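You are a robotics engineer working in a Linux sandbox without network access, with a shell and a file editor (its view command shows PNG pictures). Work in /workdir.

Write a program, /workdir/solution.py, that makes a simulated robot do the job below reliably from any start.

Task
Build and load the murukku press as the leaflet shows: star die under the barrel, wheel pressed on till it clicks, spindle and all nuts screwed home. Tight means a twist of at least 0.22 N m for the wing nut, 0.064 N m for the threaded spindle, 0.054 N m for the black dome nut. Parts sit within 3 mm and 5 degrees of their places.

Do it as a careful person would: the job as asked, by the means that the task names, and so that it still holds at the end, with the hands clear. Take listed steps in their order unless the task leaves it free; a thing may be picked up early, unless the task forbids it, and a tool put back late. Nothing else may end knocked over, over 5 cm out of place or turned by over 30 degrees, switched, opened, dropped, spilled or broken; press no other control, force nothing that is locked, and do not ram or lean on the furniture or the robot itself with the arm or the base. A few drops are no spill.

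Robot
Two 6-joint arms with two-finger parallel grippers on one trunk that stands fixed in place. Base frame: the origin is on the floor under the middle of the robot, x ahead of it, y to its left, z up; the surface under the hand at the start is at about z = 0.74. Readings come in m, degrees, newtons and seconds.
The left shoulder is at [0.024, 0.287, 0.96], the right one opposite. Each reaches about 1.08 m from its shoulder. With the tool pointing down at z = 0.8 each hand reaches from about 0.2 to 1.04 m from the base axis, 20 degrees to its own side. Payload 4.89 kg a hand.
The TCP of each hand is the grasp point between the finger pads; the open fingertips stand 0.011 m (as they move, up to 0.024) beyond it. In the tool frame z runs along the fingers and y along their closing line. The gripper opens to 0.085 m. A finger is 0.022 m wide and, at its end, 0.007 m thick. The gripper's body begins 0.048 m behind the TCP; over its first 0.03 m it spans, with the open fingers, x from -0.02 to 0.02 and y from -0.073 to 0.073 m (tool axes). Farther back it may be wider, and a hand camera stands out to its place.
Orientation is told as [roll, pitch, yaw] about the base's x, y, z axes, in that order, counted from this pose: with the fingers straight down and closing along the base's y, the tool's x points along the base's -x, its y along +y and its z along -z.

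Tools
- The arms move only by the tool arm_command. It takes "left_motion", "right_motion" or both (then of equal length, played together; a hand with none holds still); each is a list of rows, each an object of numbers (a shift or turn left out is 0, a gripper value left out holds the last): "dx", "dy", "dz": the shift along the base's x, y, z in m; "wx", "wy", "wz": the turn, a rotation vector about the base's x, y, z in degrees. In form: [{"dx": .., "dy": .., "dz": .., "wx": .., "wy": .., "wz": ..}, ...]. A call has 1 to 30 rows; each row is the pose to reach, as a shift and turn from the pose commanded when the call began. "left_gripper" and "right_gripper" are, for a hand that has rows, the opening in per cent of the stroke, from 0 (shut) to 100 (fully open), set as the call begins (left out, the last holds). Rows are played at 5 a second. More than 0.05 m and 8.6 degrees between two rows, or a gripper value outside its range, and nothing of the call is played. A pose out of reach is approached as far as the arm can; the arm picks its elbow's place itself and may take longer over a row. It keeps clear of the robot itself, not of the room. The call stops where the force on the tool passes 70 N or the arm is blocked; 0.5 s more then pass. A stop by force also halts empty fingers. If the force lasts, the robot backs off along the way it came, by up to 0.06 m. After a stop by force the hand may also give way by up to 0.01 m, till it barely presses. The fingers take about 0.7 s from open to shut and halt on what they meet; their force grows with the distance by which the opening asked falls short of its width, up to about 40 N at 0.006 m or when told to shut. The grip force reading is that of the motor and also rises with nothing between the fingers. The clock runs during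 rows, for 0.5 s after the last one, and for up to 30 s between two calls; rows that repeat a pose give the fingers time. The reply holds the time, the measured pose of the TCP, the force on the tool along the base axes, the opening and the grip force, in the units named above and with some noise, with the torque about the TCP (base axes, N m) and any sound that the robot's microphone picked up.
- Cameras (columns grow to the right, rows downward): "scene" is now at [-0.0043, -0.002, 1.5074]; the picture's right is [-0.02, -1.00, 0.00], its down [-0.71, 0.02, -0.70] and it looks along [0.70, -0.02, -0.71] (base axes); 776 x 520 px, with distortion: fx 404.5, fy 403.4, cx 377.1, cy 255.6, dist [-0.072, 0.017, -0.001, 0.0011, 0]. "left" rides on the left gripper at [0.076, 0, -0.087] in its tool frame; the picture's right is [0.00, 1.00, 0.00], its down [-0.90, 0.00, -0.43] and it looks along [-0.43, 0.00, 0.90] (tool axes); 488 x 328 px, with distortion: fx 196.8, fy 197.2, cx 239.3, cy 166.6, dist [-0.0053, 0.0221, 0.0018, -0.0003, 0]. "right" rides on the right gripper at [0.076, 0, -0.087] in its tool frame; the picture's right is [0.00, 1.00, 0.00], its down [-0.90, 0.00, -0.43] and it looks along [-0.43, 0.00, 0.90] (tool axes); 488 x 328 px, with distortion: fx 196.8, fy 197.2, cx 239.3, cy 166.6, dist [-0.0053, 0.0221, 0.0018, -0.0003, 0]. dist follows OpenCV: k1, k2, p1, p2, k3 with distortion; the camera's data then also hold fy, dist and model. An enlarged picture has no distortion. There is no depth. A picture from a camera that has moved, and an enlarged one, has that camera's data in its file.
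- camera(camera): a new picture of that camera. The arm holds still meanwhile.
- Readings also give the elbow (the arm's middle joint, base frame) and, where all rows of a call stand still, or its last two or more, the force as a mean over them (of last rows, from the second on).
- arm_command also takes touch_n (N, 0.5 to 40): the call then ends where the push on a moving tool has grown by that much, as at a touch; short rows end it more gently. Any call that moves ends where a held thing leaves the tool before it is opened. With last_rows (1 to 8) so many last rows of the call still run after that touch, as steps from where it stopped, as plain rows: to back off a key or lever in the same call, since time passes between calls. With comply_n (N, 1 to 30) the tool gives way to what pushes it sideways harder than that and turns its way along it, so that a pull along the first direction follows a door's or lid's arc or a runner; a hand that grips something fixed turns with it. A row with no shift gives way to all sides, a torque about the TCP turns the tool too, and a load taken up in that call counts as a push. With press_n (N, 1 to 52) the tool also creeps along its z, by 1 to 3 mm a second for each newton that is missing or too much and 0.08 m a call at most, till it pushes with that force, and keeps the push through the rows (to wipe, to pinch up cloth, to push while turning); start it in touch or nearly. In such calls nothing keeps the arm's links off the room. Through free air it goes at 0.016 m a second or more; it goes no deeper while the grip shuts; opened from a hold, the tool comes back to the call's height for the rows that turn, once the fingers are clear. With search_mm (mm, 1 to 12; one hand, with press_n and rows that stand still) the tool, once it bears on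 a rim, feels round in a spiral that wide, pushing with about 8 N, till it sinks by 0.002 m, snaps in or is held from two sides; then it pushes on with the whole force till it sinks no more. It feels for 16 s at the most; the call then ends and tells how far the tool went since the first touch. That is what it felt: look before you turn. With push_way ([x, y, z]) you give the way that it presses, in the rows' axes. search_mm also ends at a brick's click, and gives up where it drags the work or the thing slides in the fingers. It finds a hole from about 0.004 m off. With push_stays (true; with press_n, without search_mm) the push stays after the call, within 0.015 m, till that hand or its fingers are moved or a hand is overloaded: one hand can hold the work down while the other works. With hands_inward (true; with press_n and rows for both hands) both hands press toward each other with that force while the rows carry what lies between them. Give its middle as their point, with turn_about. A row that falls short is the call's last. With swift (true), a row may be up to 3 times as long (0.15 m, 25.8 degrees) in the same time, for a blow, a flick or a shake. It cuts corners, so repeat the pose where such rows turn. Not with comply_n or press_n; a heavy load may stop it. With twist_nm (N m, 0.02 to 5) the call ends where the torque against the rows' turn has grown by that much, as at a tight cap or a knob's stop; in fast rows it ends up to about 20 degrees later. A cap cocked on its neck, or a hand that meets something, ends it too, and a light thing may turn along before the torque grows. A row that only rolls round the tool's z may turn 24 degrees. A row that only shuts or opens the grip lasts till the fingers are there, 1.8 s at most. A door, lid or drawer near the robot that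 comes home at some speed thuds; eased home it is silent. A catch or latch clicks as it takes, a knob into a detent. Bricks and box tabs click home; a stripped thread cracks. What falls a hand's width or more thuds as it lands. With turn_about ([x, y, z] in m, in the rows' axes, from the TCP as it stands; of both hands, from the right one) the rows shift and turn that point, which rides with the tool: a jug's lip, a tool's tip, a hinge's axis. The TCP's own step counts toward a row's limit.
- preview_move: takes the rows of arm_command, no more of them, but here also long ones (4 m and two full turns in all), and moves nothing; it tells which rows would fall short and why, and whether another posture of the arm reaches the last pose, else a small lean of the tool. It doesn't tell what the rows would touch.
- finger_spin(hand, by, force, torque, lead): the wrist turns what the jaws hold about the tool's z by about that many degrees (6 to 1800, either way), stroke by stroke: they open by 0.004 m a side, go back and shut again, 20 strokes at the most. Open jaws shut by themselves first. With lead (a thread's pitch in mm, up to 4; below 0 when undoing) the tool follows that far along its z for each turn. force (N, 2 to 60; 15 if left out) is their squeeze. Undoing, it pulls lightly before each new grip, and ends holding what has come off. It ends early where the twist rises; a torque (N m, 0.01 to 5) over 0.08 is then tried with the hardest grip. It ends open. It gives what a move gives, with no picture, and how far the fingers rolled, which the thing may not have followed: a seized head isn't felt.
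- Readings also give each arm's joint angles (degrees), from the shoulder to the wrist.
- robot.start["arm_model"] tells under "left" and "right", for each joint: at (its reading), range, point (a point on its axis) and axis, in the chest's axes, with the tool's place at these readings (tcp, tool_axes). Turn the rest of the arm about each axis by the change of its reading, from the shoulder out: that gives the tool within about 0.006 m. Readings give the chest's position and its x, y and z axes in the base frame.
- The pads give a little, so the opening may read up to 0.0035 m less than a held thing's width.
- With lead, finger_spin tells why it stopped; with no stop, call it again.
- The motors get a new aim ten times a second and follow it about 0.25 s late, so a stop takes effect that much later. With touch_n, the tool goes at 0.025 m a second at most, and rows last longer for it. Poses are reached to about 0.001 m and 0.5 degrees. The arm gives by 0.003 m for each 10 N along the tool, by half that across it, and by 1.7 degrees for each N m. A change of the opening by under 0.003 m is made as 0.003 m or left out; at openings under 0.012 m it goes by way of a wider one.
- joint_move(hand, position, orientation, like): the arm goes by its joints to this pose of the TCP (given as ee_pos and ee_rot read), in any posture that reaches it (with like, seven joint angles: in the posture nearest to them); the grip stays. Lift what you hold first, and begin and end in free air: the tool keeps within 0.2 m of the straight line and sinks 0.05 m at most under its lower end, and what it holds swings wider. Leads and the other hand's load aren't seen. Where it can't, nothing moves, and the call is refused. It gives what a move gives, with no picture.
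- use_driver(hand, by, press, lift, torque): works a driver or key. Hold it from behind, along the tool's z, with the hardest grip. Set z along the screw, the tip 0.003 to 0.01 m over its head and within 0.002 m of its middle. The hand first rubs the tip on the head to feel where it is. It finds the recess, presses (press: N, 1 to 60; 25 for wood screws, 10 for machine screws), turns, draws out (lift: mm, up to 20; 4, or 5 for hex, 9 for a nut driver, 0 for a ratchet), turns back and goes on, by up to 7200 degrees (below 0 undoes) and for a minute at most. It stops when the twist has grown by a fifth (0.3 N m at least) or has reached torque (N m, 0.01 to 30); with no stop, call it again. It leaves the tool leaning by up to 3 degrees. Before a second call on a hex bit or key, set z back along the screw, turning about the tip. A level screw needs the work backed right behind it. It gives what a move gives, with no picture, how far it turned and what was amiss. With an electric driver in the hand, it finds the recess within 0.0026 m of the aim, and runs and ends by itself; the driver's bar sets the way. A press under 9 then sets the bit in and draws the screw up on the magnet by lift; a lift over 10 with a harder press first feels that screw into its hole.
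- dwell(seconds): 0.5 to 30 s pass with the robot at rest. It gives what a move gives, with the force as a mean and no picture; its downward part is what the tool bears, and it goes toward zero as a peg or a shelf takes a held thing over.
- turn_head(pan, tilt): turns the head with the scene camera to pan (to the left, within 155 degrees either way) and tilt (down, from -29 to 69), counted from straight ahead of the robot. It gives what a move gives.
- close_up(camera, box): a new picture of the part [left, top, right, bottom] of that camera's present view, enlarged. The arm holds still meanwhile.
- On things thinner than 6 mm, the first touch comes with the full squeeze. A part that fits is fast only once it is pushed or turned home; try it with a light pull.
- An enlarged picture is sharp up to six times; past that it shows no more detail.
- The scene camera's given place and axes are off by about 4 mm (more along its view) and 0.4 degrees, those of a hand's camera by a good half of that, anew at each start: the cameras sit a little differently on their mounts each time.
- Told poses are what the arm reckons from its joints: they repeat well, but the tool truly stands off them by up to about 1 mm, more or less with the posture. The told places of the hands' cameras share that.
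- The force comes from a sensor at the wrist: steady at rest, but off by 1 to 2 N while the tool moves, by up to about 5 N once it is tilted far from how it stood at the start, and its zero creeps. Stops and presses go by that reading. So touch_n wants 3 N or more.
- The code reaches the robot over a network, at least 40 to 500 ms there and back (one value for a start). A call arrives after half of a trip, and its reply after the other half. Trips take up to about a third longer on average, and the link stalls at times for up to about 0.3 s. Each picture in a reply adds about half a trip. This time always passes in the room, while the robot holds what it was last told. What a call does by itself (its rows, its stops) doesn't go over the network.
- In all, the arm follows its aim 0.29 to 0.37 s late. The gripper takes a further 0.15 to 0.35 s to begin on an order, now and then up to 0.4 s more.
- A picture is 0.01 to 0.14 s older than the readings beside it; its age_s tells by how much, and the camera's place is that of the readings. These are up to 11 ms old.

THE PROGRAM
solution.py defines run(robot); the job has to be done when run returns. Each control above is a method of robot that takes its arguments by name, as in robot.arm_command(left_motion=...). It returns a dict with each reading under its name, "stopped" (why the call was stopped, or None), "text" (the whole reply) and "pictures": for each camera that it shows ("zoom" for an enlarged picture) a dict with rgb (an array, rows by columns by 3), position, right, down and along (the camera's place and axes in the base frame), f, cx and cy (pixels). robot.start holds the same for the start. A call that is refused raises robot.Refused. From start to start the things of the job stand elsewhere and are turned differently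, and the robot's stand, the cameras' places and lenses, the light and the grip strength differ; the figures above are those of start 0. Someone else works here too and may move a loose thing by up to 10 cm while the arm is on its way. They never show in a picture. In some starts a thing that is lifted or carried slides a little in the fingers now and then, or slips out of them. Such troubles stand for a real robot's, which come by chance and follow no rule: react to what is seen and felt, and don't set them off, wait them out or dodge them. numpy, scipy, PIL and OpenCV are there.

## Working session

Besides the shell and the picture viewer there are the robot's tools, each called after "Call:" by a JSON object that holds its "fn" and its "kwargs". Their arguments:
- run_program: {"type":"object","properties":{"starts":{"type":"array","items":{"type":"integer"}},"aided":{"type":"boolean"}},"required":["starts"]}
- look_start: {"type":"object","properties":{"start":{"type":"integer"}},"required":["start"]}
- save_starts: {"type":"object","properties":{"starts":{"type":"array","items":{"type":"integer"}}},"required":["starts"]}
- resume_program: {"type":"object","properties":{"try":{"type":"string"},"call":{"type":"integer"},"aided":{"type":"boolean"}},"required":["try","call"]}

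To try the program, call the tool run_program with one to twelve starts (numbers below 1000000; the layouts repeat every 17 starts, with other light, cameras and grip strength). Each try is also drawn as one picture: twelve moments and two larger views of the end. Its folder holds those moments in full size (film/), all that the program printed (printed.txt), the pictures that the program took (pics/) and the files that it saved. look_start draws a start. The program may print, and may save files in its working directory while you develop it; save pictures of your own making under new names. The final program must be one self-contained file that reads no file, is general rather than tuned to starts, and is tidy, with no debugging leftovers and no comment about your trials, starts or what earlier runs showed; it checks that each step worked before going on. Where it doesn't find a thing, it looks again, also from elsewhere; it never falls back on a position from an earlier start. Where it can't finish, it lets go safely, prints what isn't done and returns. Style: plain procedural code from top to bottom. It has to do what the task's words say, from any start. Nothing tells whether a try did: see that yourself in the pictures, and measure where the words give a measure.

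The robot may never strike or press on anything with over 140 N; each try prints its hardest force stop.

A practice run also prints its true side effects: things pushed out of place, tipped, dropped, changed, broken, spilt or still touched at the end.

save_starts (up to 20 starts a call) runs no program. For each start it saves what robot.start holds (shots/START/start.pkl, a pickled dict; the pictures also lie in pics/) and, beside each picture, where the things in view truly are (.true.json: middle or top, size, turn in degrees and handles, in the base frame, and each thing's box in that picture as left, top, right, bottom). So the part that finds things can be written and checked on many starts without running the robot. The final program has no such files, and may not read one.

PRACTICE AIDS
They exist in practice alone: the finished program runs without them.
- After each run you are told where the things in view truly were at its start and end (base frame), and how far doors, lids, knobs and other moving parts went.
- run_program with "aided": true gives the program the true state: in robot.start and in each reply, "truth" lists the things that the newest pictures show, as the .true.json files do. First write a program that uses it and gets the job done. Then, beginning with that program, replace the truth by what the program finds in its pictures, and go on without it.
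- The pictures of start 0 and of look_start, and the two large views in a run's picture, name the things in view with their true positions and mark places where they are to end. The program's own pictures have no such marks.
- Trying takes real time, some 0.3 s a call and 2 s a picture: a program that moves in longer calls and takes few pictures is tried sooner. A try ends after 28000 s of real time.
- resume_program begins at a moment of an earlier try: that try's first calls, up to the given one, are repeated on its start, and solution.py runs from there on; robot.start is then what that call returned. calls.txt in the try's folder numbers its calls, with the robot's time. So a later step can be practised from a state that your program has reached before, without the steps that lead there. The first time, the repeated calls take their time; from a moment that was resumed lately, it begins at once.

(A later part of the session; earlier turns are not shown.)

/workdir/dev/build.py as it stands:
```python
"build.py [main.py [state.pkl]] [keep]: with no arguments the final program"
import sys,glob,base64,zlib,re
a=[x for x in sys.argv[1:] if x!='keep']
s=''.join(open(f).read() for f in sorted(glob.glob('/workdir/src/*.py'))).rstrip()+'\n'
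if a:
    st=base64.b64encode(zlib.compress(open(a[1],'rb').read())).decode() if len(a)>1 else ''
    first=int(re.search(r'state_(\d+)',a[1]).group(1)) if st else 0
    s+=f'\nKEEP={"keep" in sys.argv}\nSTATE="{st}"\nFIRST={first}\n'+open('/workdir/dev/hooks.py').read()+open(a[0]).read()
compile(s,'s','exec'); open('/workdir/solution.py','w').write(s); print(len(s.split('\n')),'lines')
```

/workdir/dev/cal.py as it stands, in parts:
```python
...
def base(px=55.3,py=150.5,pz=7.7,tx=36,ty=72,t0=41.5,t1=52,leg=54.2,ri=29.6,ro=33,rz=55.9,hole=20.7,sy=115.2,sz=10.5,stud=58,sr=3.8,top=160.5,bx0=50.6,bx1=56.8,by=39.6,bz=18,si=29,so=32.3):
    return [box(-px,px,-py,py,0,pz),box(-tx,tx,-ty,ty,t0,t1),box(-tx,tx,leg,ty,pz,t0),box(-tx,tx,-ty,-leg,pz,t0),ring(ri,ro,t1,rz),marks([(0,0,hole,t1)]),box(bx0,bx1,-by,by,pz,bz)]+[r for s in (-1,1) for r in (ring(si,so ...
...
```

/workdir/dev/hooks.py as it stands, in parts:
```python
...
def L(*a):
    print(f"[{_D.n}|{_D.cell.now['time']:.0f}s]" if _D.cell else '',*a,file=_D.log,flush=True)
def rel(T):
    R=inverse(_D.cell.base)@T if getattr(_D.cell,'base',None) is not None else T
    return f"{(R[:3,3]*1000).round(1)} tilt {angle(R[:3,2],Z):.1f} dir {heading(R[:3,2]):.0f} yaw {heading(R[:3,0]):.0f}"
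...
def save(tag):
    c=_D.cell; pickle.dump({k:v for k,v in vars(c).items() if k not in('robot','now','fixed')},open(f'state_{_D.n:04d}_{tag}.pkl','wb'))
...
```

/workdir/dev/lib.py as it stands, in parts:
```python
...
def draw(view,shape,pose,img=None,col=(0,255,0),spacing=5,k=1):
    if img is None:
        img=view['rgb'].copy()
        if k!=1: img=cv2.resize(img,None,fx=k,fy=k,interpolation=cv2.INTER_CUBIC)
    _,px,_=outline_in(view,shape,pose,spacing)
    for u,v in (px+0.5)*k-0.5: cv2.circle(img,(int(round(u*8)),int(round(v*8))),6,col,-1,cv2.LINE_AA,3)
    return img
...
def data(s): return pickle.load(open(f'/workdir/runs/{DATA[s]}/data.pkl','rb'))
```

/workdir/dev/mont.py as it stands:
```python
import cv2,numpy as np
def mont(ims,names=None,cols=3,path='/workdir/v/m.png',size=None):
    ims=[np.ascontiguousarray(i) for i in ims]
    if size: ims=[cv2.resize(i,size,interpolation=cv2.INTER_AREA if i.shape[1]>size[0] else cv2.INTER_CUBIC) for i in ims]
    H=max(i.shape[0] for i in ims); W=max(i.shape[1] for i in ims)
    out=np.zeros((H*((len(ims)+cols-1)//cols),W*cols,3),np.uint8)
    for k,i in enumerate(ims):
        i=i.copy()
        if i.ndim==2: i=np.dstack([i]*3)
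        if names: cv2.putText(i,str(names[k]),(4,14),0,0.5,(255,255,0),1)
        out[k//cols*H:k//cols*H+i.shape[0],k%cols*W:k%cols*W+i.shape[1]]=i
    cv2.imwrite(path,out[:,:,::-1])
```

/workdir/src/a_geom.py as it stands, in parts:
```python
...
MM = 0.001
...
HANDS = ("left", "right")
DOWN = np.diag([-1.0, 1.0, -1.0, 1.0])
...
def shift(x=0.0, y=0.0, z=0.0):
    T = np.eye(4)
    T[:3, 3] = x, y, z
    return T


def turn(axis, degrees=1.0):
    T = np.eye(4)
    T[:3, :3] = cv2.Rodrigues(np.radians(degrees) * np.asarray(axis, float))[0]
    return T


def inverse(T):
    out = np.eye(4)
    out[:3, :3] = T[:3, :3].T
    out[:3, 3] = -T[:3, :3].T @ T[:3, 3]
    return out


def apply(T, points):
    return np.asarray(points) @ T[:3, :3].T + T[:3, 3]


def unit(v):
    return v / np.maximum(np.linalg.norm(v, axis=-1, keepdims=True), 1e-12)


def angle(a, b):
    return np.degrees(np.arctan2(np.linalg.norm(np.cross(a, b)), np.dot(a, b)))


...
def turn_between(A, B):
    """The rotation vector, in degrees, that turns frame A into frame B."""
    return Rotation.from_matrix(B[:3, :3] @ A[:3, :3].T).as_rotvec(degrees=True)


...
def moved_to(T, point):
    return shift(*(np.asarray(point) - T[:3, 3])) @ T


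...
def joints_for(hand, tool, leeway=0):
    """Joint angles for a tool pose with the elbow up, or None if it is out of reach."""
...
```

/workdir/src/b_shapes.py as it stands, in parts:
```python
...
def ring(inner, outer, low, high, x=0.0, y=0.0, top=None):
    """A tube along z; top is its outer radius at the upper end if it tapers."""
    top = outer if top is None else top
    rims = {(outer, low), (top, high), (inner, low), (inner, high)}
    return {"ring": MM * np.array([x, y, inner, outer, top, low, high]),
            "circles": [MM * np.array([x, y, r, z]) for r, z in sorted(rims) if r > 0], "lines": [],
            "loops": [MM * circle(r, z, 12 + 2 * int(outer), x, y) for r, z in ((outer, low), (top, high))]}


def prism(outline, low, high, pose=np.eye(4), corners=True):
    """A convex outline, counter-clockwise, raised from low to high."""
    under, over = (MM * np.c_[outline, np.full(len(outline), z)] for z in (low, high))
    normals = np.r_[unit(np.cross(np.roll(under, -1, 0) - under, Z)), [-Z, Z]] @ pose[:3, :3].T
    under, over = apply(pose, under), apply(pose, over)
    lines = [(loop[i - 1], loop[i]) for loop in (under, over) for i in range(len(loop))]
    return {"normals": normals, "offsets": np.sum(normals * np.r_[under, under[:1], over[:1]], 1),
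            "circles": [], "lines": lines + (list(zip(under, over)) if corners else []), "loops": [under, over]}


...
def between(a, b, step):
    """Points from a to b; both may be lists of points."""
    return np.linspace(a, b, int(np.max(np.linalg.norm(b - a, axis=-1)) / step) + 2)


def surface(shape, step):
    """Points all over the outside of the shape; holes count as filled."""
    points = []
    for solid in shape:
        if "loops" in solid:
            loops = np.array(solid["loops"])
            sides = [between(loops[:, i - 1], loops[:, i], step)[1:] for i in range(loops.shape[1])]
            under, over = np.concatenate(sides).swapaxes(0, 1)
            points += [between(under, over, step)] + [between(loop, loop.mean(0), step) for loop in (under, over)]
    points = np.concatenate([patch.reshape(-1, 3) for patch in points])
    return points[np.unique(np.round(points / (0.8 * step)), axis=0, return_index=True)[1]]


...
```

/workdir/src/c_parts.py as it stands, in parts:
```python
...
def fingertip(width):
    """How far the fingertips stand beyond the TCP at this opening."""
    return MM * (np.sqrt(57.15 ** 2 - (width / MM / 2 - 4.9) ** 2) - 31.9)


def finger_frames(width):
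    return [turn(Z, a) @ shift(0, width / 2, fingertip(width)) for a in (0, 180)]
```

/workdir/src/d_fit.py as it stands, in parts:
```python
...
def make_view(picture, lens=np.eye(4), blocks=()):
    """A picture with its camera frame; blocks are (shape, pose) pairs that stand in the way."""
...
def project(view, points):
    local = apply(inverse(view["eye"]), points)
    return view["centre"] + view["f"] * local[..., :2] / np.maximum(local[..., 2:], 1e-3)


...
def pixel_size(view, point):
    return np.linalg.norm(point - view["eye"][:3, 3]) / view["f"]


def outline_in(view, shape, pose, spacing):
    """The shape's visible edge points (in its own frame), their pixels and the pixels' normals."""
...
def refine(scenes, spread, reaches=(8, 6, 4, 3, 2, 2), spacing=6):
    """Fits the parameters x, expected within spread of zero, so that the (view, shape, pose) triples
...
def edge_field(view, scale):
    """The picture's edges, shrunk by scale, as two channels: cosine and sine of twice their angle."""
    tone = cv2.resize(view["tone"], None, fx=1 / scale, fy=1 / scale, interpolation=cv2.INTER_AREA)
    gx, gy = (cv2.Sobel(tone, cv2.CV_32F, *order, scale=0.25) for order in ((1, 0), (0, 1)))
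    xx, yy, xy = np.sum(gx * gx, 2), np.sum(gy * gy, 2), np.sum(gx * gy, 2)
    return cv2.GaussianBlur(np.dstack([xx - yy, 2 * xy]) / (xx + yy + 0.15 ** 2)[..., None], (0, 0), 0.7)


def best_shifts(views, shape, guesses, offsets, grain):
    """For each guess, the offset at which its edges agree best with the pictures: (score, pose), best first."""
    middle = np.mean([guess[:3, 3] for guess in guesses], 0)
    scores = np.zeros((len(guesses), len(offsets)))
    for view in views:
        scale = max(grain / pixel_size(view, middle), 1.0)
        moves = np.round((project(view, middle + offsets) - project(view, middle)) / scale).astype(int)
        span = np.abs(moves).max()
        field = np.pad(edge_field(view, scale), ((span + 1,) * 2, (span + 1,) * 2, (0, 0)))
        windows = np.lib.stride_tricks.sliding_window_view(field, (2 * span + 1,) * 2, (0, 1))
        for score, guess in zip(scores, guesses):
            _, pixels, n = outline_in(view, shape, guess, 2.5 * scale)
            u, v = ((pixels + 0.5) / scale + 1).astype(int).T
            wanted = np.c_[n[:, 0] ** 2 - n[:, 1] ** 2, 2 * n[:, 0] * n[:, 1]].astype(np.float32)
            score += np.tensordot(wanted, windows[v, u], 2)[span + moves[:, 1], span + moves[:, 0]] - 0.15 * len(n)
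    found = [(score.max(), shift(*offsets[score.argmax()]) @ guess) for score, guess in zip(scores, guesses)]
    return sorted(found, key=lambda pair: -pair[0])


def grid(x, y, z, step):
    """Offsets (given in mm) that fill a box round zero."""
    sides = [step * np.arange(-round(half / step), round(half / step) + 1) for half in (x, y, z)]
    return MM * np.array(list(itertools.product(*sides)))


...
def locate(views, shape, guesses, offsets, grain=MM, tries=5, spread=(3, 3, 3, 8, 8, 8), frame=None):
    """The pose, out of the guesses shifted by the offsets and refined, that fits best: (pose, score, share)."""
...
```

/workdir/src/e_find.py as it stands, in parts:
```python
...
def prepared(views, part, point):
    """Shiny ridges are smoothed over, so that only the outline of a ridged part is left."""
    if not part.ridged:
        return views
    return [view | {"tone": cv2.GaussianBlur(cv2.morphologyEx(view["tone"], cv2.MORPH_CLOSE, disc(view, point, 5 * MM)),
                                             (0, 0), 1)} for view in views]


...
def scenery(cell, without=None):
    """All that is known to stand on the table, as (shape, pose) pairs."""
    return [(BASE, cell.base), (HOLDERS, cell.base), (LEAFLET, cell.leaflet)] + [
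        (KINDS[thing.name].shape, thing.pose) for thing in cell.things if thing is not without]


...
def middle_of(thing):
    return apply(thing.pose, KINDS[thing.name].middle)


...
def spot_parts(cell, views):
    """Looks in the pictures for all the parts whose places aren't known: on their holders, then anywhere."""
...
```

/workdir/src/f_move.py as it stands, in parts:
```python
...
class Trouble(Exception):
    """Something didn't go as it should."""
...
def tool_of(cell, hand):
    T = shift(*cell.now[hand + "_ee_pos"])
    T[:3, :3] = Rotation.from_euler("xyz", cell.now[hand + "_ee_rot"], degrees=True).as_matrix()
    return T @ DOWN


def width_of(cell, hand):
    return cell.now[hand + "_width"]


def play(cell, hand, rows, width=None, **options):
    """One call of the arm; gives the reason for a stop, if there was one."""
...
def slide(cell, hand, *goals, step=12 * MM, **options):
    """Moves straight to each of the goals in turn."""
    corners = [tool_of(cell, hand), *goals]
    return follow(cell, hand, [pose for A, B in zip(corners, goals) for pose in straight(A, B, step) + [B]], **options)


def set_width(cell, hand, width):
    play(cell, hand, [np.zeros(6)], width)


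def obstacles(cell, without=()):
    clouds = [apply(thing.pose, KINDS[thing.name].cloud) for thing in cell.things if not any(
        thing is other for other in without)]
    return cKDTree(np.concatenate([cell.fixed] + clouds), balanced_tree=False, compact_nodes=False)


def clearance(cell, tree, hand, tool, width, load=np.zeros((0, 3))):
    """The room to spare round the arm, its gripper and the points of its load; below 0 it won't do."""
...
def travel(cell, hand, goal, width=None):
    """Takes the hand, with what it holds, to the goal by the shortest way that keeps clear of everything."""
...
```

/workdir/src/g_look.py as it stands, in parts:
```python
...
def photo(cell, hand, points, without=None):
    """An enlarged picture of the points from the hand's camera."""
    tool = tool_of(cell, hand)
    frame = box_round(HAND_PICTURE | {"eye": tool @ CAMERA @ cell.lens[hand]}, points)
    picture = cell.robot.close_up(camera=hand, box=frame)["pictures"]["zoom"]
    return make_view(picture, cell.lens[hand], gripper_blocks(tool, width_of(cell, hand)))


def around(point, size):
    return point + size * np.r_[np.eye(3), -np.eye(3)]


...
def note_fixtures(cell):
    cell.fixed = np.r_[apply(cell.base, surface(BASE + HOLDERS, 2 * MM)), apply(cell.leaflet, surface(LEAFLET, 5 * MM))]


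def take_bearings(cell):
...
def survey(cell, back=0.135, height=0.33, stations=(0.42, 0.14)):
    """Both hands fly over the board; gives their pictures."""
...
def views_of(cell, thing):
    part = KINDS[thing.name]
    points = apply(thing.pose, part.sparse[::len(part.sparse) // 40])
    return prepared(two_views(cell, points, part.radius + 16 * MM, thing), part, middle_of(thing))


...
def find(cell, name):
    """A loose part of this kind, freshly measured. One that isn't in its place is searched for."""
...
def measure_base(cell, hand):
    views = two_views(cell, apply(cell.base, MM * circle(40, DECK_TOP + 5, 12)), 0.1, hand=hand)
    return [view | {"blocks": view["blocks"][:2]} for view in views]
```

```bash
cd /workdir && python3 - <<'E'
s=open('src/b_shapes.py').read()
s=s.replace('''    """Points all over the outside of the shape; holes count as filled."""''','''    """Points all over the outside of the shape."""''')
s=s.replace('''            points += [between(under, over, step)] + [between(loop, loop.mean(0), step) for loop in (under, over)]
''','''            points += [between(under, over, step)] + [
                between(loop, loop.mean(0) + solid["bore"] * unit(loop - loop.mean(0)), step) for loop in (under, over)]
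''').replace('''for r, z in sorted(rims) if r > 0], "lines": [],
''','''for r, z in sorted(rims) if r > 0], "lines": [], "bore": MM * inner,
''').replace('''            "circles": [], "lines": lines + (list(zip(under, over)) if corners else []), "loops": [under, over]}''','''            "circles": [], "lines": lines + (list(zip(under, over)) if corners else []), "bore": 0,
            "loops": [under, over]}''')
open('src/b_shapes.py','w').write(s)
E
cat > src/h_handle.py <<'E'
# ---------------------------------------------------------------- planning grasps

ANY_TILT = range(0, 91, 5)
BACK_OFF, RELEASE_GAP = 45 * MM, 7 * MM


def seat(pose, yaws=ALL_ROUND, entry=0, drop=0, tilts=ANY_TILT, way_in=None):
    """A place for a part. It is guided over the last entry mm and let go drop mm above the place;
    tilts are the allowed angles between the fingers and the part's axis."""
    return SimpleNamespace(pose=pose, yaws=yaws, entry=entry * MM, drop=drop * MM, tilts=tilts,
                           way_in=MM * np.array(way_in or [(0, 0, entry + 35), (0, 0, entry + 7)]))


def grasps(part, tilts):
    """(cost, tool pose on the part, width), cheapest first."""
    found = []
    for (rank, (point, width, bite, sides)), tilt in itertools.product(enumerate(part.grips), tilts):
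        for way, aside, side in itertools.product(SIDES[:1 + (tilt > 0)], (0, 4, -4)[:1 + 2 * (tilt > 0)], sides):
            grasp = shift(*MM * np.array(point)) @ turn(Z, side) @ turn(Y, way * tilt) @ DOWN
            found.append((tilt / 25 + 0.5 * rank + abs(aside) / 20,
                          grasp @ shift(aside * MM, 0, bite * MM - fingertip(width * MM)), width * MM))
    return sorted(found, key=lambda choice: choice[0])


def awkwardness(cell, tree, hand, stations):
    """How ill the arm suits these (tool, width) pairs; infinite if one of them won't do."""
    joints = [joints_for(hand, tool) for tool, _ in stations]
    if any(q is None for q in joints):
        return np.inf
    room = AMPLE
    for tool, width in stations:
        room = min(room, clearance(cell, tree, hand, tool, width))
        if room < 0:
            return np.inf
    return (0.6 * max(1 - room / (5 * MM), 0) + max(1 - min(q[2] for q in joints) / 25, 0)
            + 0.3 * (joints[0][5] / 170) ** 4 + 0.5 * (angle(stations[0][0][:3, 2], -Z) / 45) ** 2)


def lift_of(cell, thing):
    """How far the part must rise to be free of its holder."""
    return 50 * MM if thing.name == "spindle" and thing.pose[2, 2] > 0.9 else 35 * MM


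def plan_move(cell, thing, seats, without=()):
    """The best hand, grasp and seat for taking the part straight to one of the seats, or None."""
    part, tree = KINDS[thing.name], obstacles(cell, [thing, *without])
    own, known = cKDTree(part.cloud), {}
    loose = [apply(other.pose, KINDS[other.name].cloud) for other in cell.things
             if not other.fitted and not any(other is spared for spared in (thing, *without))]
    loose = cKDTree(np.concatenate(loose + [np.zeros((1, 3))]))
    goals = [(place, place.pose @ turn(Z, yaw)) for place in seats for yaw in place.yaws]
    goals = [(place, goal) for place, goal in goals if all(
        loose.query(apply(goal, part.sparse) + step, distance_upper_bound=5 * MM)[0].min() > 4 * MM
        for step in between(place.way_in[0], place.way_in[-1], 15 * MM))]

    def fits(grasp, opening):
        points = np.concatenate([apply(frame, FINGER_POINTS) for frame in finger_frames(opening)] + [BODY_POINTS])
        return all(own.query(apply(grasp @ shift(z=-back * MM), points), distance_upper_bound=2 * MM)[0].min() > 1.6 * MM
                   for back in (0, 12, 24))

    def taking(hand, tool, width, opening):
        stations = [(tool, width)] + [(tool @ shift(z=-share * BACK_OFF), opening) for share in (0, 0.3, 0.6, 1)]
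        return awkwardness(cell, tree, hand, stations + [(shift(z=lift_of(cell, thing)) @ tool, width)])

    def leaving(hand, place, tool, width):
        key = (hand, id(place), width, np.round(tool, 4).__add__(0.0).tobytes())
        if key not in known:
            last = shift(z=place.drop) @ tool
            known[key] = awkwardness(cell, tree, hand, [(last, width)] + [
                (last @ shift(z=-share * BACK_OFF), width + RELEASE_GAP) for share in (0, 0.5, 1)] + [
                (shift(*step) @ tool, width) for step in place.way_in])
        return known[key]

    best = SimpleNamespace(cost=np.inf)
    for cost, grasp, width in grasps(part, seats[0].tilts) if goals else ():
        tool = thing.pose @ grasp
        if cost >= best.cost:
            break
        for hand, gap in itertools.product(HANDS if tool[2, 2] < -0.4 else (), (14 * MM, RELEASE_GAP)):
            so_far = cost + 0.4 * (gap == RELEASE_GAP)
            so_far += taking(hand, tool, width, width + gap) if so_far < best.cost else 0
            if so_far < best.cost and fits(grasp, width + RELEASE_GAP):
                for place, goal in goals:
                    total = so_far + leaving(hand, place, goal @ grasp, width)
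                    total += 0.1 * np.linalg.norm(turn_between(tool, goal @ grasp)) / 180 if total < best.cost else 0
                    if total < best.cost:
                        best = SimpleNamespace(cost=total, thing=thing, hand=hand, grasp=grasp, width=width,
                                               opening=width + gap, place=place, goal=goal)
    return best if best.cost < np.inf else None


# ---------------------------------------------------------------- picking and placing

def view_of_part(cell, hand, thing, size):
    part = KINDS[thing.name]
    view = photo(cell, hand, around(middle_of(thing), part.radius + size))
    return view | {"blocks": view["blocks"] + scenery(cell, thing)}


def pick(cell, plan):
    thing, hand, part = plan.thing, plan.hand, KINDS[plan.thing.name]
    travel(cell, hand, thing.pose @ plan.grasp @ shift(z=-BACK_OFF), plan.opening)
    views = prepared([view_of_part(cell, hand, thing, 10 * MM)], part, middle_of(thing))
    pose, _, share = locate(views, part.shape, [thing.pose], grid(4, 4, 0, 0.5), 0.5 * MM, 1, (1.5, 1.5, 0.5, 1, 1, 1))
    if share < (0.2 if part.ridged else 0.35):
        raise Trouble(f"the {thing.name} isn't where it was")
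    thing.pose = pose
    tool = pose @ plan.grasp
    if slide(cell, hand, tool @ shift(z=-0.7 * BACK_OFF), tool, step=5 * MM, touch_n=5):
        if np.linalg.norm(tool_of(cell, hand)[:3, 3] - tool[:3, 3]) > 2 * MM:
            slide(cell, hand, tool @ shift(z=-BACK_OFF))
            raise Trouble(f"the fingers met something on their way to the {thing.name}")
    plan.grasp = inverse(pose) @ tool_of(cell, hand)
    set_width(cell, hand, plan.width - 2.5 * MM if part.colour == "dough" else 0)
    cell.held = plan
    check_grip(cell)
    slide(cell, hand, shift(z=lift_of(cell, thing)) @ tool, step=8 * MM)
    check_grip(cell)


def check_grip(cell):
    if not -5 * MM < width_of(cell, cell.held.hand) - cell.held.width < 3 * MM:
        raise Trouble(f"the fingers don't hold the {cell.held.thing.name}")


def sight(cell):
    """One picture shows how the part sits in the fingers, and by how much the press stands off its noted place."""
    plan, part = cell.held, KINDS[cell.held.thing.name]
    tool = tool_of(cell, plan.hand)
    plan.thing.pose = tool @ inverse(plan.grasp)
    view = view_of_part(cell, plan.hand, plan.thing, 18 * MM)
    held = view | {"blocks": view["blocks"][:2]}
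    offsets = grid(4, 0, 2, 0.5) @ tool[:3, :3].T
    pose, _, share = locate(prepared([held], part, middle_of(plan.thing)), part.shape, [plan.thing.pose], offsets,
                            0.5 * MM, 1, (1.5, 0.5, 0.7, 1, 2, 1), plan.grasp @ shift(z=fingertip(plan.width) - 5 * MM))
    if share < (0.2 if part.ridged else 0.35):
        raise Trouble(f"the {plan.thing.name} isn't to be seen in the fingers")
    plan.thing.pose, plan.grasp = pose, inverse(pose) @ tool
    view["blocks"].append((part.shape, pose))
    standing = [(BASE, cell.base)] + [(KINDS[thing.name].shape, thing.pose) for thing in cell.things if thing.fitted]
    x, shares = refine(lambda x: [(view | {"eye": shift(*-x * MM) @ view["eye"]}, *item) for item in standing],
                       (1, 1, 0.4), (8, 6, 4, 3, 2))
    return x * MM


def height_over(cell, goal):
    """How high the held part is above this pose."""
    return (tool_of(cell, cell.held.hand) @ inverse(cell.held.grasp))[2, 3] - goal[2, 3]


def lower(cell, goal, depth):
    """Lowers the held part until it is depth above the goal, feeling for the way in if it lands on a rim."""
    hand, place = cell.held.hand, cell.held.place
    for attempt in range(3):
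        start = tool_of(cell, hand)
        target = shift(z=depth - 1.5 * MM * (depth == 0)) @ goal @ cell.held.grasp
        target = moved_to(target, (*start[:2, 3], target[2, 3])) if attempt else target
        slide(cell, hand, target, step=3 * MM, touch_n=4 + 2 * attempt)
        if height_over(cell, goal) < depth + 1.5 * MM:
            return
        play(cell, hand, np.zeros((3, 6)), press_n=8, search_mm=5, push_way=[0, 0, -1])
    raise Trouble(f"the {cell.held.thing.name} doesn't go in")


def let_go(cell):
    plan = cell.held
    set_width(cell, plan.hand, plan.width + RELEASE_GAP)
    cell.held = None
    slide(cell, plan.hand, tool_of(cell, plan.hand) @ shift(z=-BACK_OFF))


def bring(cell):
    """Carries the held part to just before its place, and gives the place as the hand's camera sees it."""
    plan = cell.held
    travel(cell, plan.hand, shift(*plan.place.way_in[0]) @ plan.goal @ plan.grasp)
    check_grip(cell)
    goal = shift(*sight(cell)) @ plan.goal
    slide(cell, plan.hand, *[shift(*step) @ goal @ plan.grasp for step in plan.place.way_in], step=8 * MM)
    return goal


def put(cell):
    plan = cell.held
    goal = bring(cell)
    lower(cell, goal, plan.place.drop)
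    plan.thing.pose = plan.goal
    let_go(cell)


def seated(cell, thing):
    """Whether the part is seen to be where it was put."""
    part, wanted = KINDS[thing.name], thing.pose
    pose, _, share = locate(views_of(cell, thing), part.shape, [wanted], grid(4, 4, 4, 0.7), 0.7 * MM, 1, (2, 2, 2, 3, 3, 3))
    thing.pose = pose
    return share > 0.35 and np.linalg.norm(pose[:3, 3] - wanted[:3, 3]) < 2.5 * MM and angle(pose[:3, 2], Z) < 4


E
cat > src/j_job.py <<'E'
# ---------------------------------------------------------------- the job

def new_cell(robot):
    return SimpleNamespace(robot=robot, now=robot.start, lens={hand: np.eye(4) for hand in HANDS}, base=None,
                           things=[], held=None)


def on_base(cell, x, y, z):
    return cell.base @ shift(x * MM, y * MM, z * MM)


def over(cell, name, z):
    """The place at height z over the middle of a part that is fitted."""
    host = [thing for thing in cell.things if thing.name == name and thing.fitted][-1]
    return moved_to(cell.base, (*middle_of(host)[:2], cell.base[2, 3] + z * MM))


def place_for(cell, thing):
    """The part's seat in the press."""
    side = SIDES[sum(other.fitted and other.name == thing.name for other in cell.things) % 2]
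    if thing.name == "catch pan":
        return seat(on_base(cell, 0, 0, PLATE_TOP), [0], way_in=[(-100, 0, 14), (-3, 0, 8)])
    if thing.name == "steel die":
        return seat(on_base(cell, 0, SIDE_RING_Y if thing.slotted else -SIDE_RING_Y, PLATE_TOP),
                    (0, 180) if thing.slotted else ALL_ROUND, entry=3, drop=1)
    if thing.name == "star die":
        return seat(on_base(cell, 0, 0, DECK_TOP), entry=4, drop=1)
    if thing.name == "barrel":
        return seat(over(cell, "star die", 55), entry=9)
    if thing.name == "dough":
        return seat(over(cell, "barrel", 55), entry=62, drop=46)
    if thing.name == "piston":
        return seat(over(cell, "barrel", 91), entry=26, drop=3)
    if thing.name == "sleeve":
        return seat(on_base(cell, 0, side * STUD_Y, DECK_TOP), entry=108, drop=2)
    if thing.name == "bridge":
        return seat(on_base(cell, 0, 0, 136), (0, 180), entry=24)
    if thing.name == "washer":
        return seat(on_base(cell, 0, side * STUD_Y, 148), entry=12, drop=4.5)


def get_ready(cell):
    take_bearings(cell)
    views = survey(cell)
    cell.base = locate(views, BASE, [cell.base], grid(12, 12, 9, 1.5), 1.3 * MM, 1, (4, 4, 4, 0.1, 0.1, 1))[0]
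    note_fixtures(cell)
    spot_parts(cell, views)
    close = measure_base(cell, "right") + measure_base(cell, "left")
    cell.base = locate(close, BASE, [cell.base], grid(2, 2, 2, 1), MM, 1, (2, 2, 2, 0.1, 0.1, 0.5))[0]
    note_fixtures(cell)


E
cat > dev/m1.py <<'E'
ORDER=["catch pan","steel die","steel die","star die","barrel","dough","piston","sleeve","sleeve","bridge","washer","washer"]
def dev_main(cell):
    if not STATE:
        get_ready(cell)
        for t in cell.things: L(t.name,rel(t.pose))
        save('ready')
    for name in ORDER[sum(t.fitted for t in cell.things):]:
        L('=====',name)
        thing=find(cell,name); t0=time.time()
        plan=plan_move(cell,thing,[place_for(cell,thing)])
        L('plan',plan.hand,f'{plan.cost:.2f}',rel(thing.pose@plan.grasp),'->',rel(plan.goal@plan.grasp),f'{time.time()-t0:.1f}s',getattr(thing,'slotted',''))
        pick(cell,plan); put(cell)
        L('seated',seated(cell,thing)); thing.fitted=True
        save(name.replace(' ',''))
E
cat > dev/fake.py <<'E'
"offline planning checks from truth-like poses"
exec(open('/workdir/dev/lib.py').read())
d=data(0); v=make_view(d['leaflet'])
for s,h in [(1,'left'),(1,'right'),(3,'right'),(10,'left'),(0,'left'),(2,'right')]:
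    d=data(s); tool=d[h+'_fa']['tool']; views=[make_view(d[h+k]) for k in('_fa','_fb')]; t0=time.time()
    guesses = [tool @ shift(z=z * MM) for z in (-6, -3, 0, 3, 6)]
    seen, _, share = locate(views, PAD_EDGES, guesses, grid(6, 5, 1.5, 0.5), 0.4 * MM, 5, (2, 2, 3, 0.2, 0.2, 0.2),CAMERA)
    Lz=inverse(views[0]["eye"]) @ tool @ inverse(seen) @ views[0]["eye"]; L0=pickle.load(open('/workdir/dev/LL.pkl','rb'))[s,h]
    print(s,h,round(share,2),Lz[:3,3]*1000,turn_between(np.eye(4),Lz),L0[:3,3]*1000,turn_between(np.eye(4),L0),round(time.time()-t0,1))
E
python3 dev/fake.py; python3 dev/build.py dev/m1.py keep
```

```text
1 left 0.97 [2.1376 0.4641 4.4868] [ 0.056  -0.0961 -0.156 ] [ 0.3738 -0.892   0.7323] [-0.3418  0.0743  0.0735] 0.1
1 right 0.16 [-2.4531  3.2984  4.0257] [-0.0163 -0.0114 -0.0254] [-0.8621  0.0666 -0.0987] [ 0.1377  0.0275 -0.0357] 0.1
3 right 0.4 [-2.5899  1.5488  5.2264] [ 0.0404  0.0509 -0.072 ] [-0.1884  0.7335  1.3794] [ 0.0647 -0.3599 -0.0229] 0.1
10 left 0.24 [0.9714 2.6157 7.0311] [ 0.0051 -0.0093  0.0435] [-1.3252  0.7632  2.7798] [-0.1682  0.0823 -0.1104] 0.1
0 left 0.4 [0.3246 1.7289 2.0932] [-0.025   0.0608 -0.0847] [ 1.6458 -0.1122  3.5059] [-0.1539 -0.0964  0.3546] 0.1
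2 right 0.26 [-0.5635 -2.0874 -5.083 ] [ 0.0161 -0.0533 -0.0719] [-0.1462  0.0741 -4.0078] [ 0.02   -0.2019  0.0807] 0.1
1327 lines
```

```bash
cd /workdir && cat > /tmp/c.py <<'E'
exec(open('/workdir/dev/lib.py').read())
ims=[]
for s,h in [(1,'right'),(0,'left'),(10,'left')]:
    d=data(s); tool=d[h+'_fa']['tool']; views=[make_view(d[h+k]) for k in('_fa','_fb')]; t0=time.time()
    guesses = [tool @ shift(z=z * MM) for z in (-6, -3, 0, 3, 6)]
    r=best_shifts(views,PAD_EDGES,guesses,grid(6,5,1.5,.5),.4*MM)
    print([(round(a),((p-tool)[:3,3]*1000).round(1).tolist()) for a,p in r], pixel_size(views[0],tool[:3,3]))
    for v in views:
        im=np.clip((v['tone']-3)*100,0,255).astype(np.uint8); ims.append(draw(v,PAD_EDGES,r[0][1],img=draw(v,PAD_EDGES,tool,img=im,col=(255,0,0))))
mont(ims,cols=2)
E
python3 /tmp/c.py
```

```text
[(124, [-4.5, 2.5, 4.5]), (103, [-4.5, 2.5, 1.5]), (96, [-4.5, 2.5, -1.5]), (95, [-4.5, 2.5, 7.5]), (80, [-4.5, 2.5, -4.5])] 0.00014343240824562053
[(134, [-3.5, -1.0, 4.0]), (113, [-4.0, -1.0, 7.5]), (108, [-3.5, -1.0, 1.0]), (95, [-3.5, -1.0, -2.0]), (75, [-3.5, -1.0, -5.0])] 0.00014331317073975155
[(116, [-6.0, -0.5, 5.5]), (88, [-6.0, -0.5, 2.5]), (87, [-6.0, -0.5, -0.5]), (69, [-6.0, -0.5, -3.5]), (49, [-6.0, -0.5, -6.5])] 0.0001434060811209606
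```

View /workdir/v/m.png

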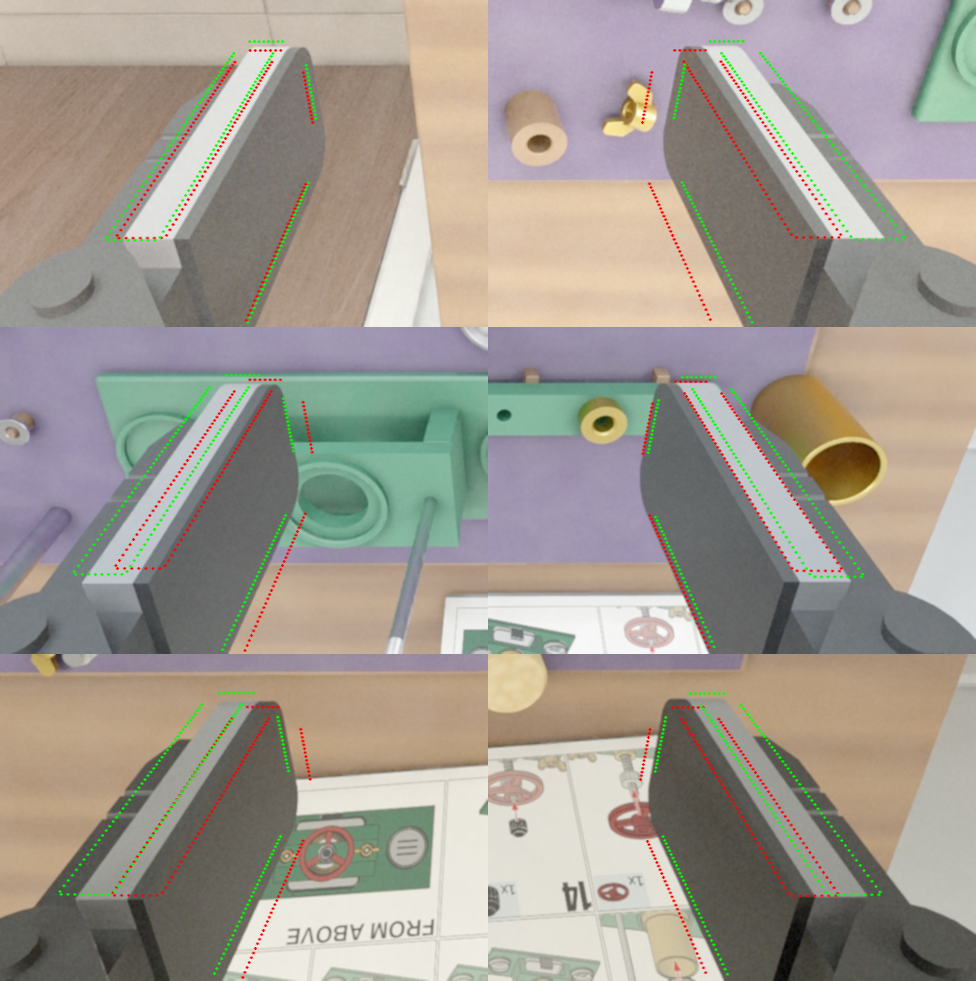

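```bash
cd /workdir && python3 - <<'E'
s=open('src/d_fit.py').read()
a=s.index('    middle = np.mean([guess'); b=s.index('    found = [(score.max()')
s=s[:a]+'''    scores = np.zeros((len(guesses), len(offsets)))
    for view in views:
        scale = max(grain / pixel_size(view, guesses[0][:3, 3]), 1.0)
        span = int(1.3 * np.linalg.norm(offsets, axis=1).max() / grain) + 1
        field = np.pad(edge_field(view, scale), ((span + 1,) * 2, (span + 1,) * 2, (0, 0)))
        windows = np.lib.stride_tricks.sliding_window_view(field, (2 * span + 1,) * 2, (0, 1))
        for score, guess in zip(scores, guesses):
            points, pixels, n = outline_in(view, shape, guess, 2.5 * scale)
            if len(points):
                middle = apply(guess, points.mean(0))
                moves = np.round((project(view, middle + offsets) - project(view, middle)) / scale).astype(int)
                across, down = span + np.clip(moves, -span, span).T
                u, v = ((pixels + 0.5) / scale + 1).astype(int).T
                wanted = np.c_[n[:, 0] ** 2 - n[:, 1] ** 2, 2 * n[:, 0] * n[:, 1]].astype(np.float32)
                score += np.einsum("ij,ijkl->kl", wanted, windows[v, u])[down, across] - 0.15 * len(n)
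'''+s[b:]
open('src/d_fit.py','w').write(s)
E
sed -i 's/for s,h in \[.*\]:/for s,h in itertools.product(DATA,HANDS):/; s/(-6, -3, 0, 3, 6)\]/(-6, -4, -2, 0, 2, 4, 6)]/; s/grid(6, 5, 1.5, 0.5)/grid(7, 6, 1, 0.5)/' dev/fake.py; sed -i 's/(-6, -3, 0, 3, 6)\]/range(-6, 7, 2)]/; s/grid(6, 5, 1.5, 0.5)/grid(7, 6, 1, 0.5)/' src/g_look.py; python3 dev/fake.py | cut -c1-150
```

```text
0 left 0.96 [ 1.2155 -0.1098  3.5167] [-0.1439  0.0613  0.2189] [ 1.6458 -0.1122  3.5059] [-0.1539 -0.0964  0.3546] 0.1
0 right 0.96 [-0.5698 -0.7044  3.2308] [ 0.0422 -0.0388 -0.0755] [-0.5726 -0.7957  3.2471] [-0.0211 -0.0396 -0.0801] 0.1
1 left 0.97 [2.1297 0.4556 4.4956] [ 0.05   -0.0926 -0.1572] [ 0.3738 -0.892   0.7323] [-0.3418  0.0743  0.0735] 0.1
1 right 0.95 [-2.1804  1.0912  2.9437] [ 0.0475 -0.1187  0.0522] [-0.8621  0.0666 -0.0987] [ 0.1377  0.0275 -0.0357] 0.1
2 left 0.95 [ 0.2714 -1.1093  1.3556] [-0.1295 -0.0309 -0.2313] [ 0.0641 -1.3032  1.3834] [-0.2581  0.0527 -0.2719] 0.1
2 right 0.94 [-0.3107  0.0323 -3.9559] [ 0.0109 -0.1433  0.0347] [-0.1462  0.0741 -4.0078] [ 0.02   -0.2019  0.0807] 0.1
3 left 0.96 [-1.103   2.5353 -1.4522] [-0.0278  0.1061  0.2552] [-0.934   2.7438 -1.5258] [0.0973 0.0494 0.3186] 0.1
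3 right 0.97 [-1.4199  0.9689  3.4187] [ 0.05   -0.1557 -0.1002] [-0.1884  0.7335  1.3794] [ 0.0647 -0.3599 -0.0229] 0.1
4 left 0.95 [ 1.1887  1.2407 -2.6129] [-0.0696  0.0688  0.164 ] [ 1.2597  1.2469 -2.6189] [-0.0696  0.047   0.1926] 0.1
4 right 0.93 [-0.4406 -0.663   0.793 ] [ 0.1961 -0.0109 -0.0313] [-0.3972 -0.3979  0.7277] [ 0.352  -0.0287 -0.0222] 0.1
5 left 0.97 [-0.0583  1.5767  2.6805] [ 0.0176  0.0365 -0.1471] [0.0332 1.772  2.6209] [ 0.1317  0.0045 -0.1155] 0.1
5 right 0.96 [-0.0606 -2.4574  0.0219] [-0.0195  0.0812  0.0626] [-0.2801 -2.4108  0.0144] [0.0075 0.1738 0.0249] 0.1
7 left 0.95 [ 0.534  -2.1365  2.3188] [-0.0426  0.1827  0.2959] [ 0.4699 -2.0486  2.2947] [0.0108 0.2187 0.3029] 0.1
7 right 0.91 [ 2.1552 -0.419   0.89  ] [-0.0556 -0.0065  0.1462] [ 2.2426 -0.3912  0.8893] [-0.0393 -0.0389  0.1714] 0.1
8 left 0.95 [-1.8681  0.8818 -1.3793] [ 0.2638 -0.1163 -0.1541] [-1.6681  1.0374 -1.4217] [ 0.3562 -0.1969 -0.1131] 0.1
8 right 0.96 [1.049  0.6614 0.7618] [ 0.0481 -0.0435 -0.029 ] [1.283  0.3906 0.8275] [-0.1235 -0.1428  0.0114] 0.1
10 left 0.93 [0.6138 1.7801 5.3698] [-0.0342 -0.0695  0.2156] [-1.3252  0.7632  2.7798] [-0.1682  0.0823 -0.1104] 0.1
10 right 0.96 [ 0.3075 -1.1312 -0.5731] [0.0229 0.055  0.1278] [-0.1183 -1.0471 -0.5907] [0.0705 0.2374 0.0639] 0.1
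```

```bash
cd /workdir && python3 dev/build.py dev/m1.py keep
```

```text
1329 lines
```

Call:
{"fn": "run_program", "kwargs": {"starts": [0]}}

```text
start 0: the program ran to its end; ended at 84 s after 40 calls; force stops 0; side effects: none; picture: runs/008_start0/film.png
truly, at the start (base frame, m): catch pan middle [0.639, 0.227, 0.767], turned 93.0 degrees; brass star die middle [0.596, -0.018, 0.758], turned -88.0 degrees; spare steel die middle [0.699, 0.103, 0.758], turned 6.0 degrees; spare steel die middle [0.793, -0.435, 0.756], turned 137.0 degrees; brass barrel middle [0.775, 0.423, 0.783], turned -137.0 degrees; dough log middle [0.604, 0.371, 0.77], turned -42.0 degrees; piston middle [0.904, 0.127, 0.77], turned -93.0 degrees; green bridge bar middle [0.765, 0.295, 0.773], turned -90.0 degrees; pillar sleeve middle [0.865, -0.21, 0.794], turned -90.0 degrees; thick washer middle [0.785, -0.21, 0.763], turned -90.0 degrees; pillar sleeve middle [0.865, -0.265, 0.794], turned -90.0 degrees; thick washer middle [0.785, -0.265, 0.763], turned -90.0 degrees; wing nut middle [0.601, -0.318, 0.76], turned 54.0 degrees; wing nut middle [0.718, -0.395, 0.76], turned -171.0 degrees; threaded spindle middle [0.856, -0.307, 0.763], turned -17.0 degrees; red hand wheel middle [0.597, -0.182, 0.761], turned -10.0 degrees
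truly, at the end (base frame, m): catch pan middle [0.639, 0.227, 0.767], turned 93.0 degrees; brass star die middle [0.596, -0.018, 0.758], turned -88.0 degrees; spare steel die middle [0.699, 0.103, 0.758], turned 6.0 degrees; spare steel die middle [0.793, -0.435, 0.756], turned 137.0 degrees; brass barrel middle [0.775, 0.423, 0.783], turned -137.0 degrees; dough log middle [0.604, 0.371, 0.77], turned -42.0 degrees; piston middle [0.904, 0.127, 0.77], turned -93.0 degrees; green bridge bar middle [0.765, 0.295, 0.773], turned -90.0 degrees; pillar sleeve middle [0.865, -0.21, 0.794], turned -90.0 degrees; thick washer middle [0.785, -0.21, 0.763], turned -90.0 degrees; pillar sleeve middle [0.865, -0.265, 0.794], turned -90.0 degrees; thick washer middle [0.785, -0.265, 0.763], turned -90.0 degrees; wing nut middle [0.601, -0.318, 0.76], turned 54.0 degrees; wing nut middle [0.718, -0.395, 0.76], turned -171.0 degrees; threaded spindle middle [0.856, -0.307, 0.763], turned -17.0 degrees; red hand wheel middle [0.597, -0.182, 0.761], turned -10.0 degrees
Traceback (most recent call last):
  File "solution.py", line 1311, in run
    try: dev_main(c)
         ~~~~~~~~^^^
  File "solution.py", line 1326, in dev_main
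    pick(cell,plan); put(cell)
    ~~~~^^^^^^^^^^^
  File "solution.py", line 1126, in pick
    check_grip(cell)
    ~~~~~~~~~~^^^^^^
  File "solution.py", line 1133, in check_grip
    raise Trouble(f"the fingers don't hold the {cell.held.thing.name}")
<run_path>.Trouble: the fingers don't hold the catch pan
```

```bash
cd /workdir && ls runs/008_start0; grep -v '^  File\|^    [a-z~]' runs/008_start0/log.txt | cut -c1-260
```

```text
calls.txt
film
film.png
fit_0002_001_calibrate_-.jpg
fit_0005_002_calibrate_-.jpg
fit_0008_003_find_base_-.jpg
fit_0008_004_find_base_-.jpg
fit_0010_005_find_base_-.jpg
fit_0023_006_get_ready_-.jpg
fit_0032_007_get_ready_-.jpg
fit_0036_008_inspect_catchpan.jpg
fit_0038_009_pick_catchpan.jpg
log.txt
pics
printed.txt
rec.pkl
solution.py
state_0032_ready.pkl
[2|0s]  locate calibrate - [ 538.1  149.5 1090.6] tilt 179.8 dir -139 yaw -180 share 0.96 moved 3.6mm 0.2deg 0.1s
[5|4s]  locate calibrate - [ 592.2 -425.3 1111.5] tilt 179.9 dir 57 yaw 180 share 0.97 moved 2.7mm 0.1deg 0.1s
[8|6s]  locate find_base - [504.3  32.9 751.9] tilt 0.0 dir 21 yaw -0 share 0.31 moved 35.2mm 44.9deg 0.4s
[8|6s]  locate find_base - [804.4   6.7 752.1] tilt 0.0 dir -123 yaw -0 share 0.73 moved 12.8mm 44.7deg 0.4s
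[10|6s]  locate find_base - [149.6 261.6 -11.6] tilt 30.6 dir -0 yaw -0 share 0.91 moved 514.1mm 29.6deg 0.4s
[23|24s]  locate get_ready - [ 0.9 -6.8 -0.8] tilt 0.0 dir -80 yaw 0 share 0.71 moved 6.9mm 0.4deg 0.4s
[32|70s]  locate get_ready - [0.2 0.  0.8] tilt 0.1 dir 10 yaw -0 share 0.69 moved 0.8mm 0.1deg 0.2s
[32|70s] sleeve [  60.1 -210.1   -0.8] tilt 0.2 dir -176 yaw 0
[32|70s] sleeve [  60.1 -265.2   -0.9] tilt 0.2 dir 168 yaw 0
[32|70s] bridge [-40.9 295.4   9.6] tilt 0.3 dir 170 yaw -0
[32|70s] washer [ -19.9 -210.1    9.2] tilt 0.1 dir 178 yaw 0
[32|70s] washer [ -20.  -265.1    9.2] tilt 0.1 dir -173 yaw 0
[32|70s] catch pan [-170.3  226.9   -4.4] tilt 1.0 dir -3 yaw 2
[32|70s] barrel [-30.4 423.6  -2.6] tilt 0.3 dir -76 yaw -0
[32|70s] wheel [-207.8 -182.4   -2.6] tilt 1.8 dir 120 yaw 20
[32|70s] dough [-201.9  371.1   -3.7] tilt 0.5 dir -64 yaw -0
[32|70s] steel die [-105.5  101.5   -0.3] tilt 2.2 dir 128 yaw 0
[32|70s] steel die [ -12.5 -436.7    9.2] tilt 159.2 dir 88 yaw -0
[32|70s] star die [-209.5  -18.8   -1.3] tilt 2.7 dir 25 yaw -0
[32|70s] piston [ 96.9 127.4   0.9] tilt 0.7 dir 179 yaw -0
[32|70s] spindle [  86.9 -274.6    7.2] tilt 84.8 dir -137 yaw -47
[32|70s] dome nut [-115.4 -111.    -2.6] tilt 1.3 dir -153 yaw -0
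[32|70s] wing nut [ -86.8 -405.7   10.7] tilt 91.1 dir 97 yaw -173
[32|70s] wing nut [-212.1 -312.2    7.2] tilt 89.7 dir -35 yaw 55
[32|70s] ===== catch pan
[36|75s]  locate inspect catch pan [-170.2  227.3   -0.5] tilt 1.0 dir 34 yaw 3 share 0.62 moved 3.9mm 0.9deg 1.1s
[36|75s] plan left 0.50 [-223.3  225.1   40.4] tilt 179.0 dir -146 yaw -177 -> [-53.8   0.   48.1] tilt 180.0 dir -75 yaw 180 0.4s 
[38|78s]  locate pick catch pan [-170.3  227.3   -0.6] tilt 0.9 dir 16 yaw 3 share 0.54 moved 0.1mm 0.5deg 0.0s
[39|78s]    > arm l 12 {'touch_n': 5} [-223.6  224.1   40.8] [-0.5  0.7  3.3] F [-0.4  0.4  0.3] T [-0.06 -0.06  0.  ] w 45.2 0.0 left joints allow a turn about the tool's z of: [180.0, -160.0]
[40|82s]    > arm l 1 {'gripper': 0.0} [-223.7  224.1   40.7] [-0.3  0.7  3.3] F [-0.2  0.4  0.7] T [-0.06 -0.05  0.01] w 0.0 29.1 left joints allow a turn about the tool's z of: [180.0, -160.0]
[40|84s] Traceback (most recent call last):
         ~~~~~~~~^^^
<run_path>.Trouble: the fingers don't hold the catch pan
```

```bash
cd /workdir && cat > dev/fm.py <<'E'
"fm.py run pattern... : montage of fit pictures"
import sys,glob,cv2,numpy as np
sys.path.insert(0,'/workdir/dev'); from mont import mont
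r=glob.glob(f'/workdir/runs/{sys.argv[1]}*')[0]; ims=[];names=[]
for p in sys.argv[2:]:
    for f in sorted(glob.glob(f'{r}/fit_*{p}*')+glob.glob(f'{r}/film/{p}*')+glob.glob(f'{r}/pics/{p}*png')):
        im=cv2.imread(f)[:,:,::-1]
        if 'fit_' in f:
            for k in range(im.shape[1]//488): ims.append(im[:,k*488:k*488+488]); names.append(f.split('/')[-1][4:-4])
        else: ims.append(im); names.append(f.split('/')[-1])
mont(ims,names,cols=min(len(ims),3 if len(ims)<10 else 4),size=(488,327) if len(ims)<10 else (400,268)); print(len(ims))
E
python3 dev/fm.py 008 pan; cat runs/008_start0/calls.txt | tail -7 | cut -c1-300
```

```text
3
34 73.5 s close_up
35 75.2 s arm_command
36 75.3 s close_up
37 78.4 s arm_command
38 78.6 s close_up
39 81.9 s arm_command
40 84.2 s arm_command
```

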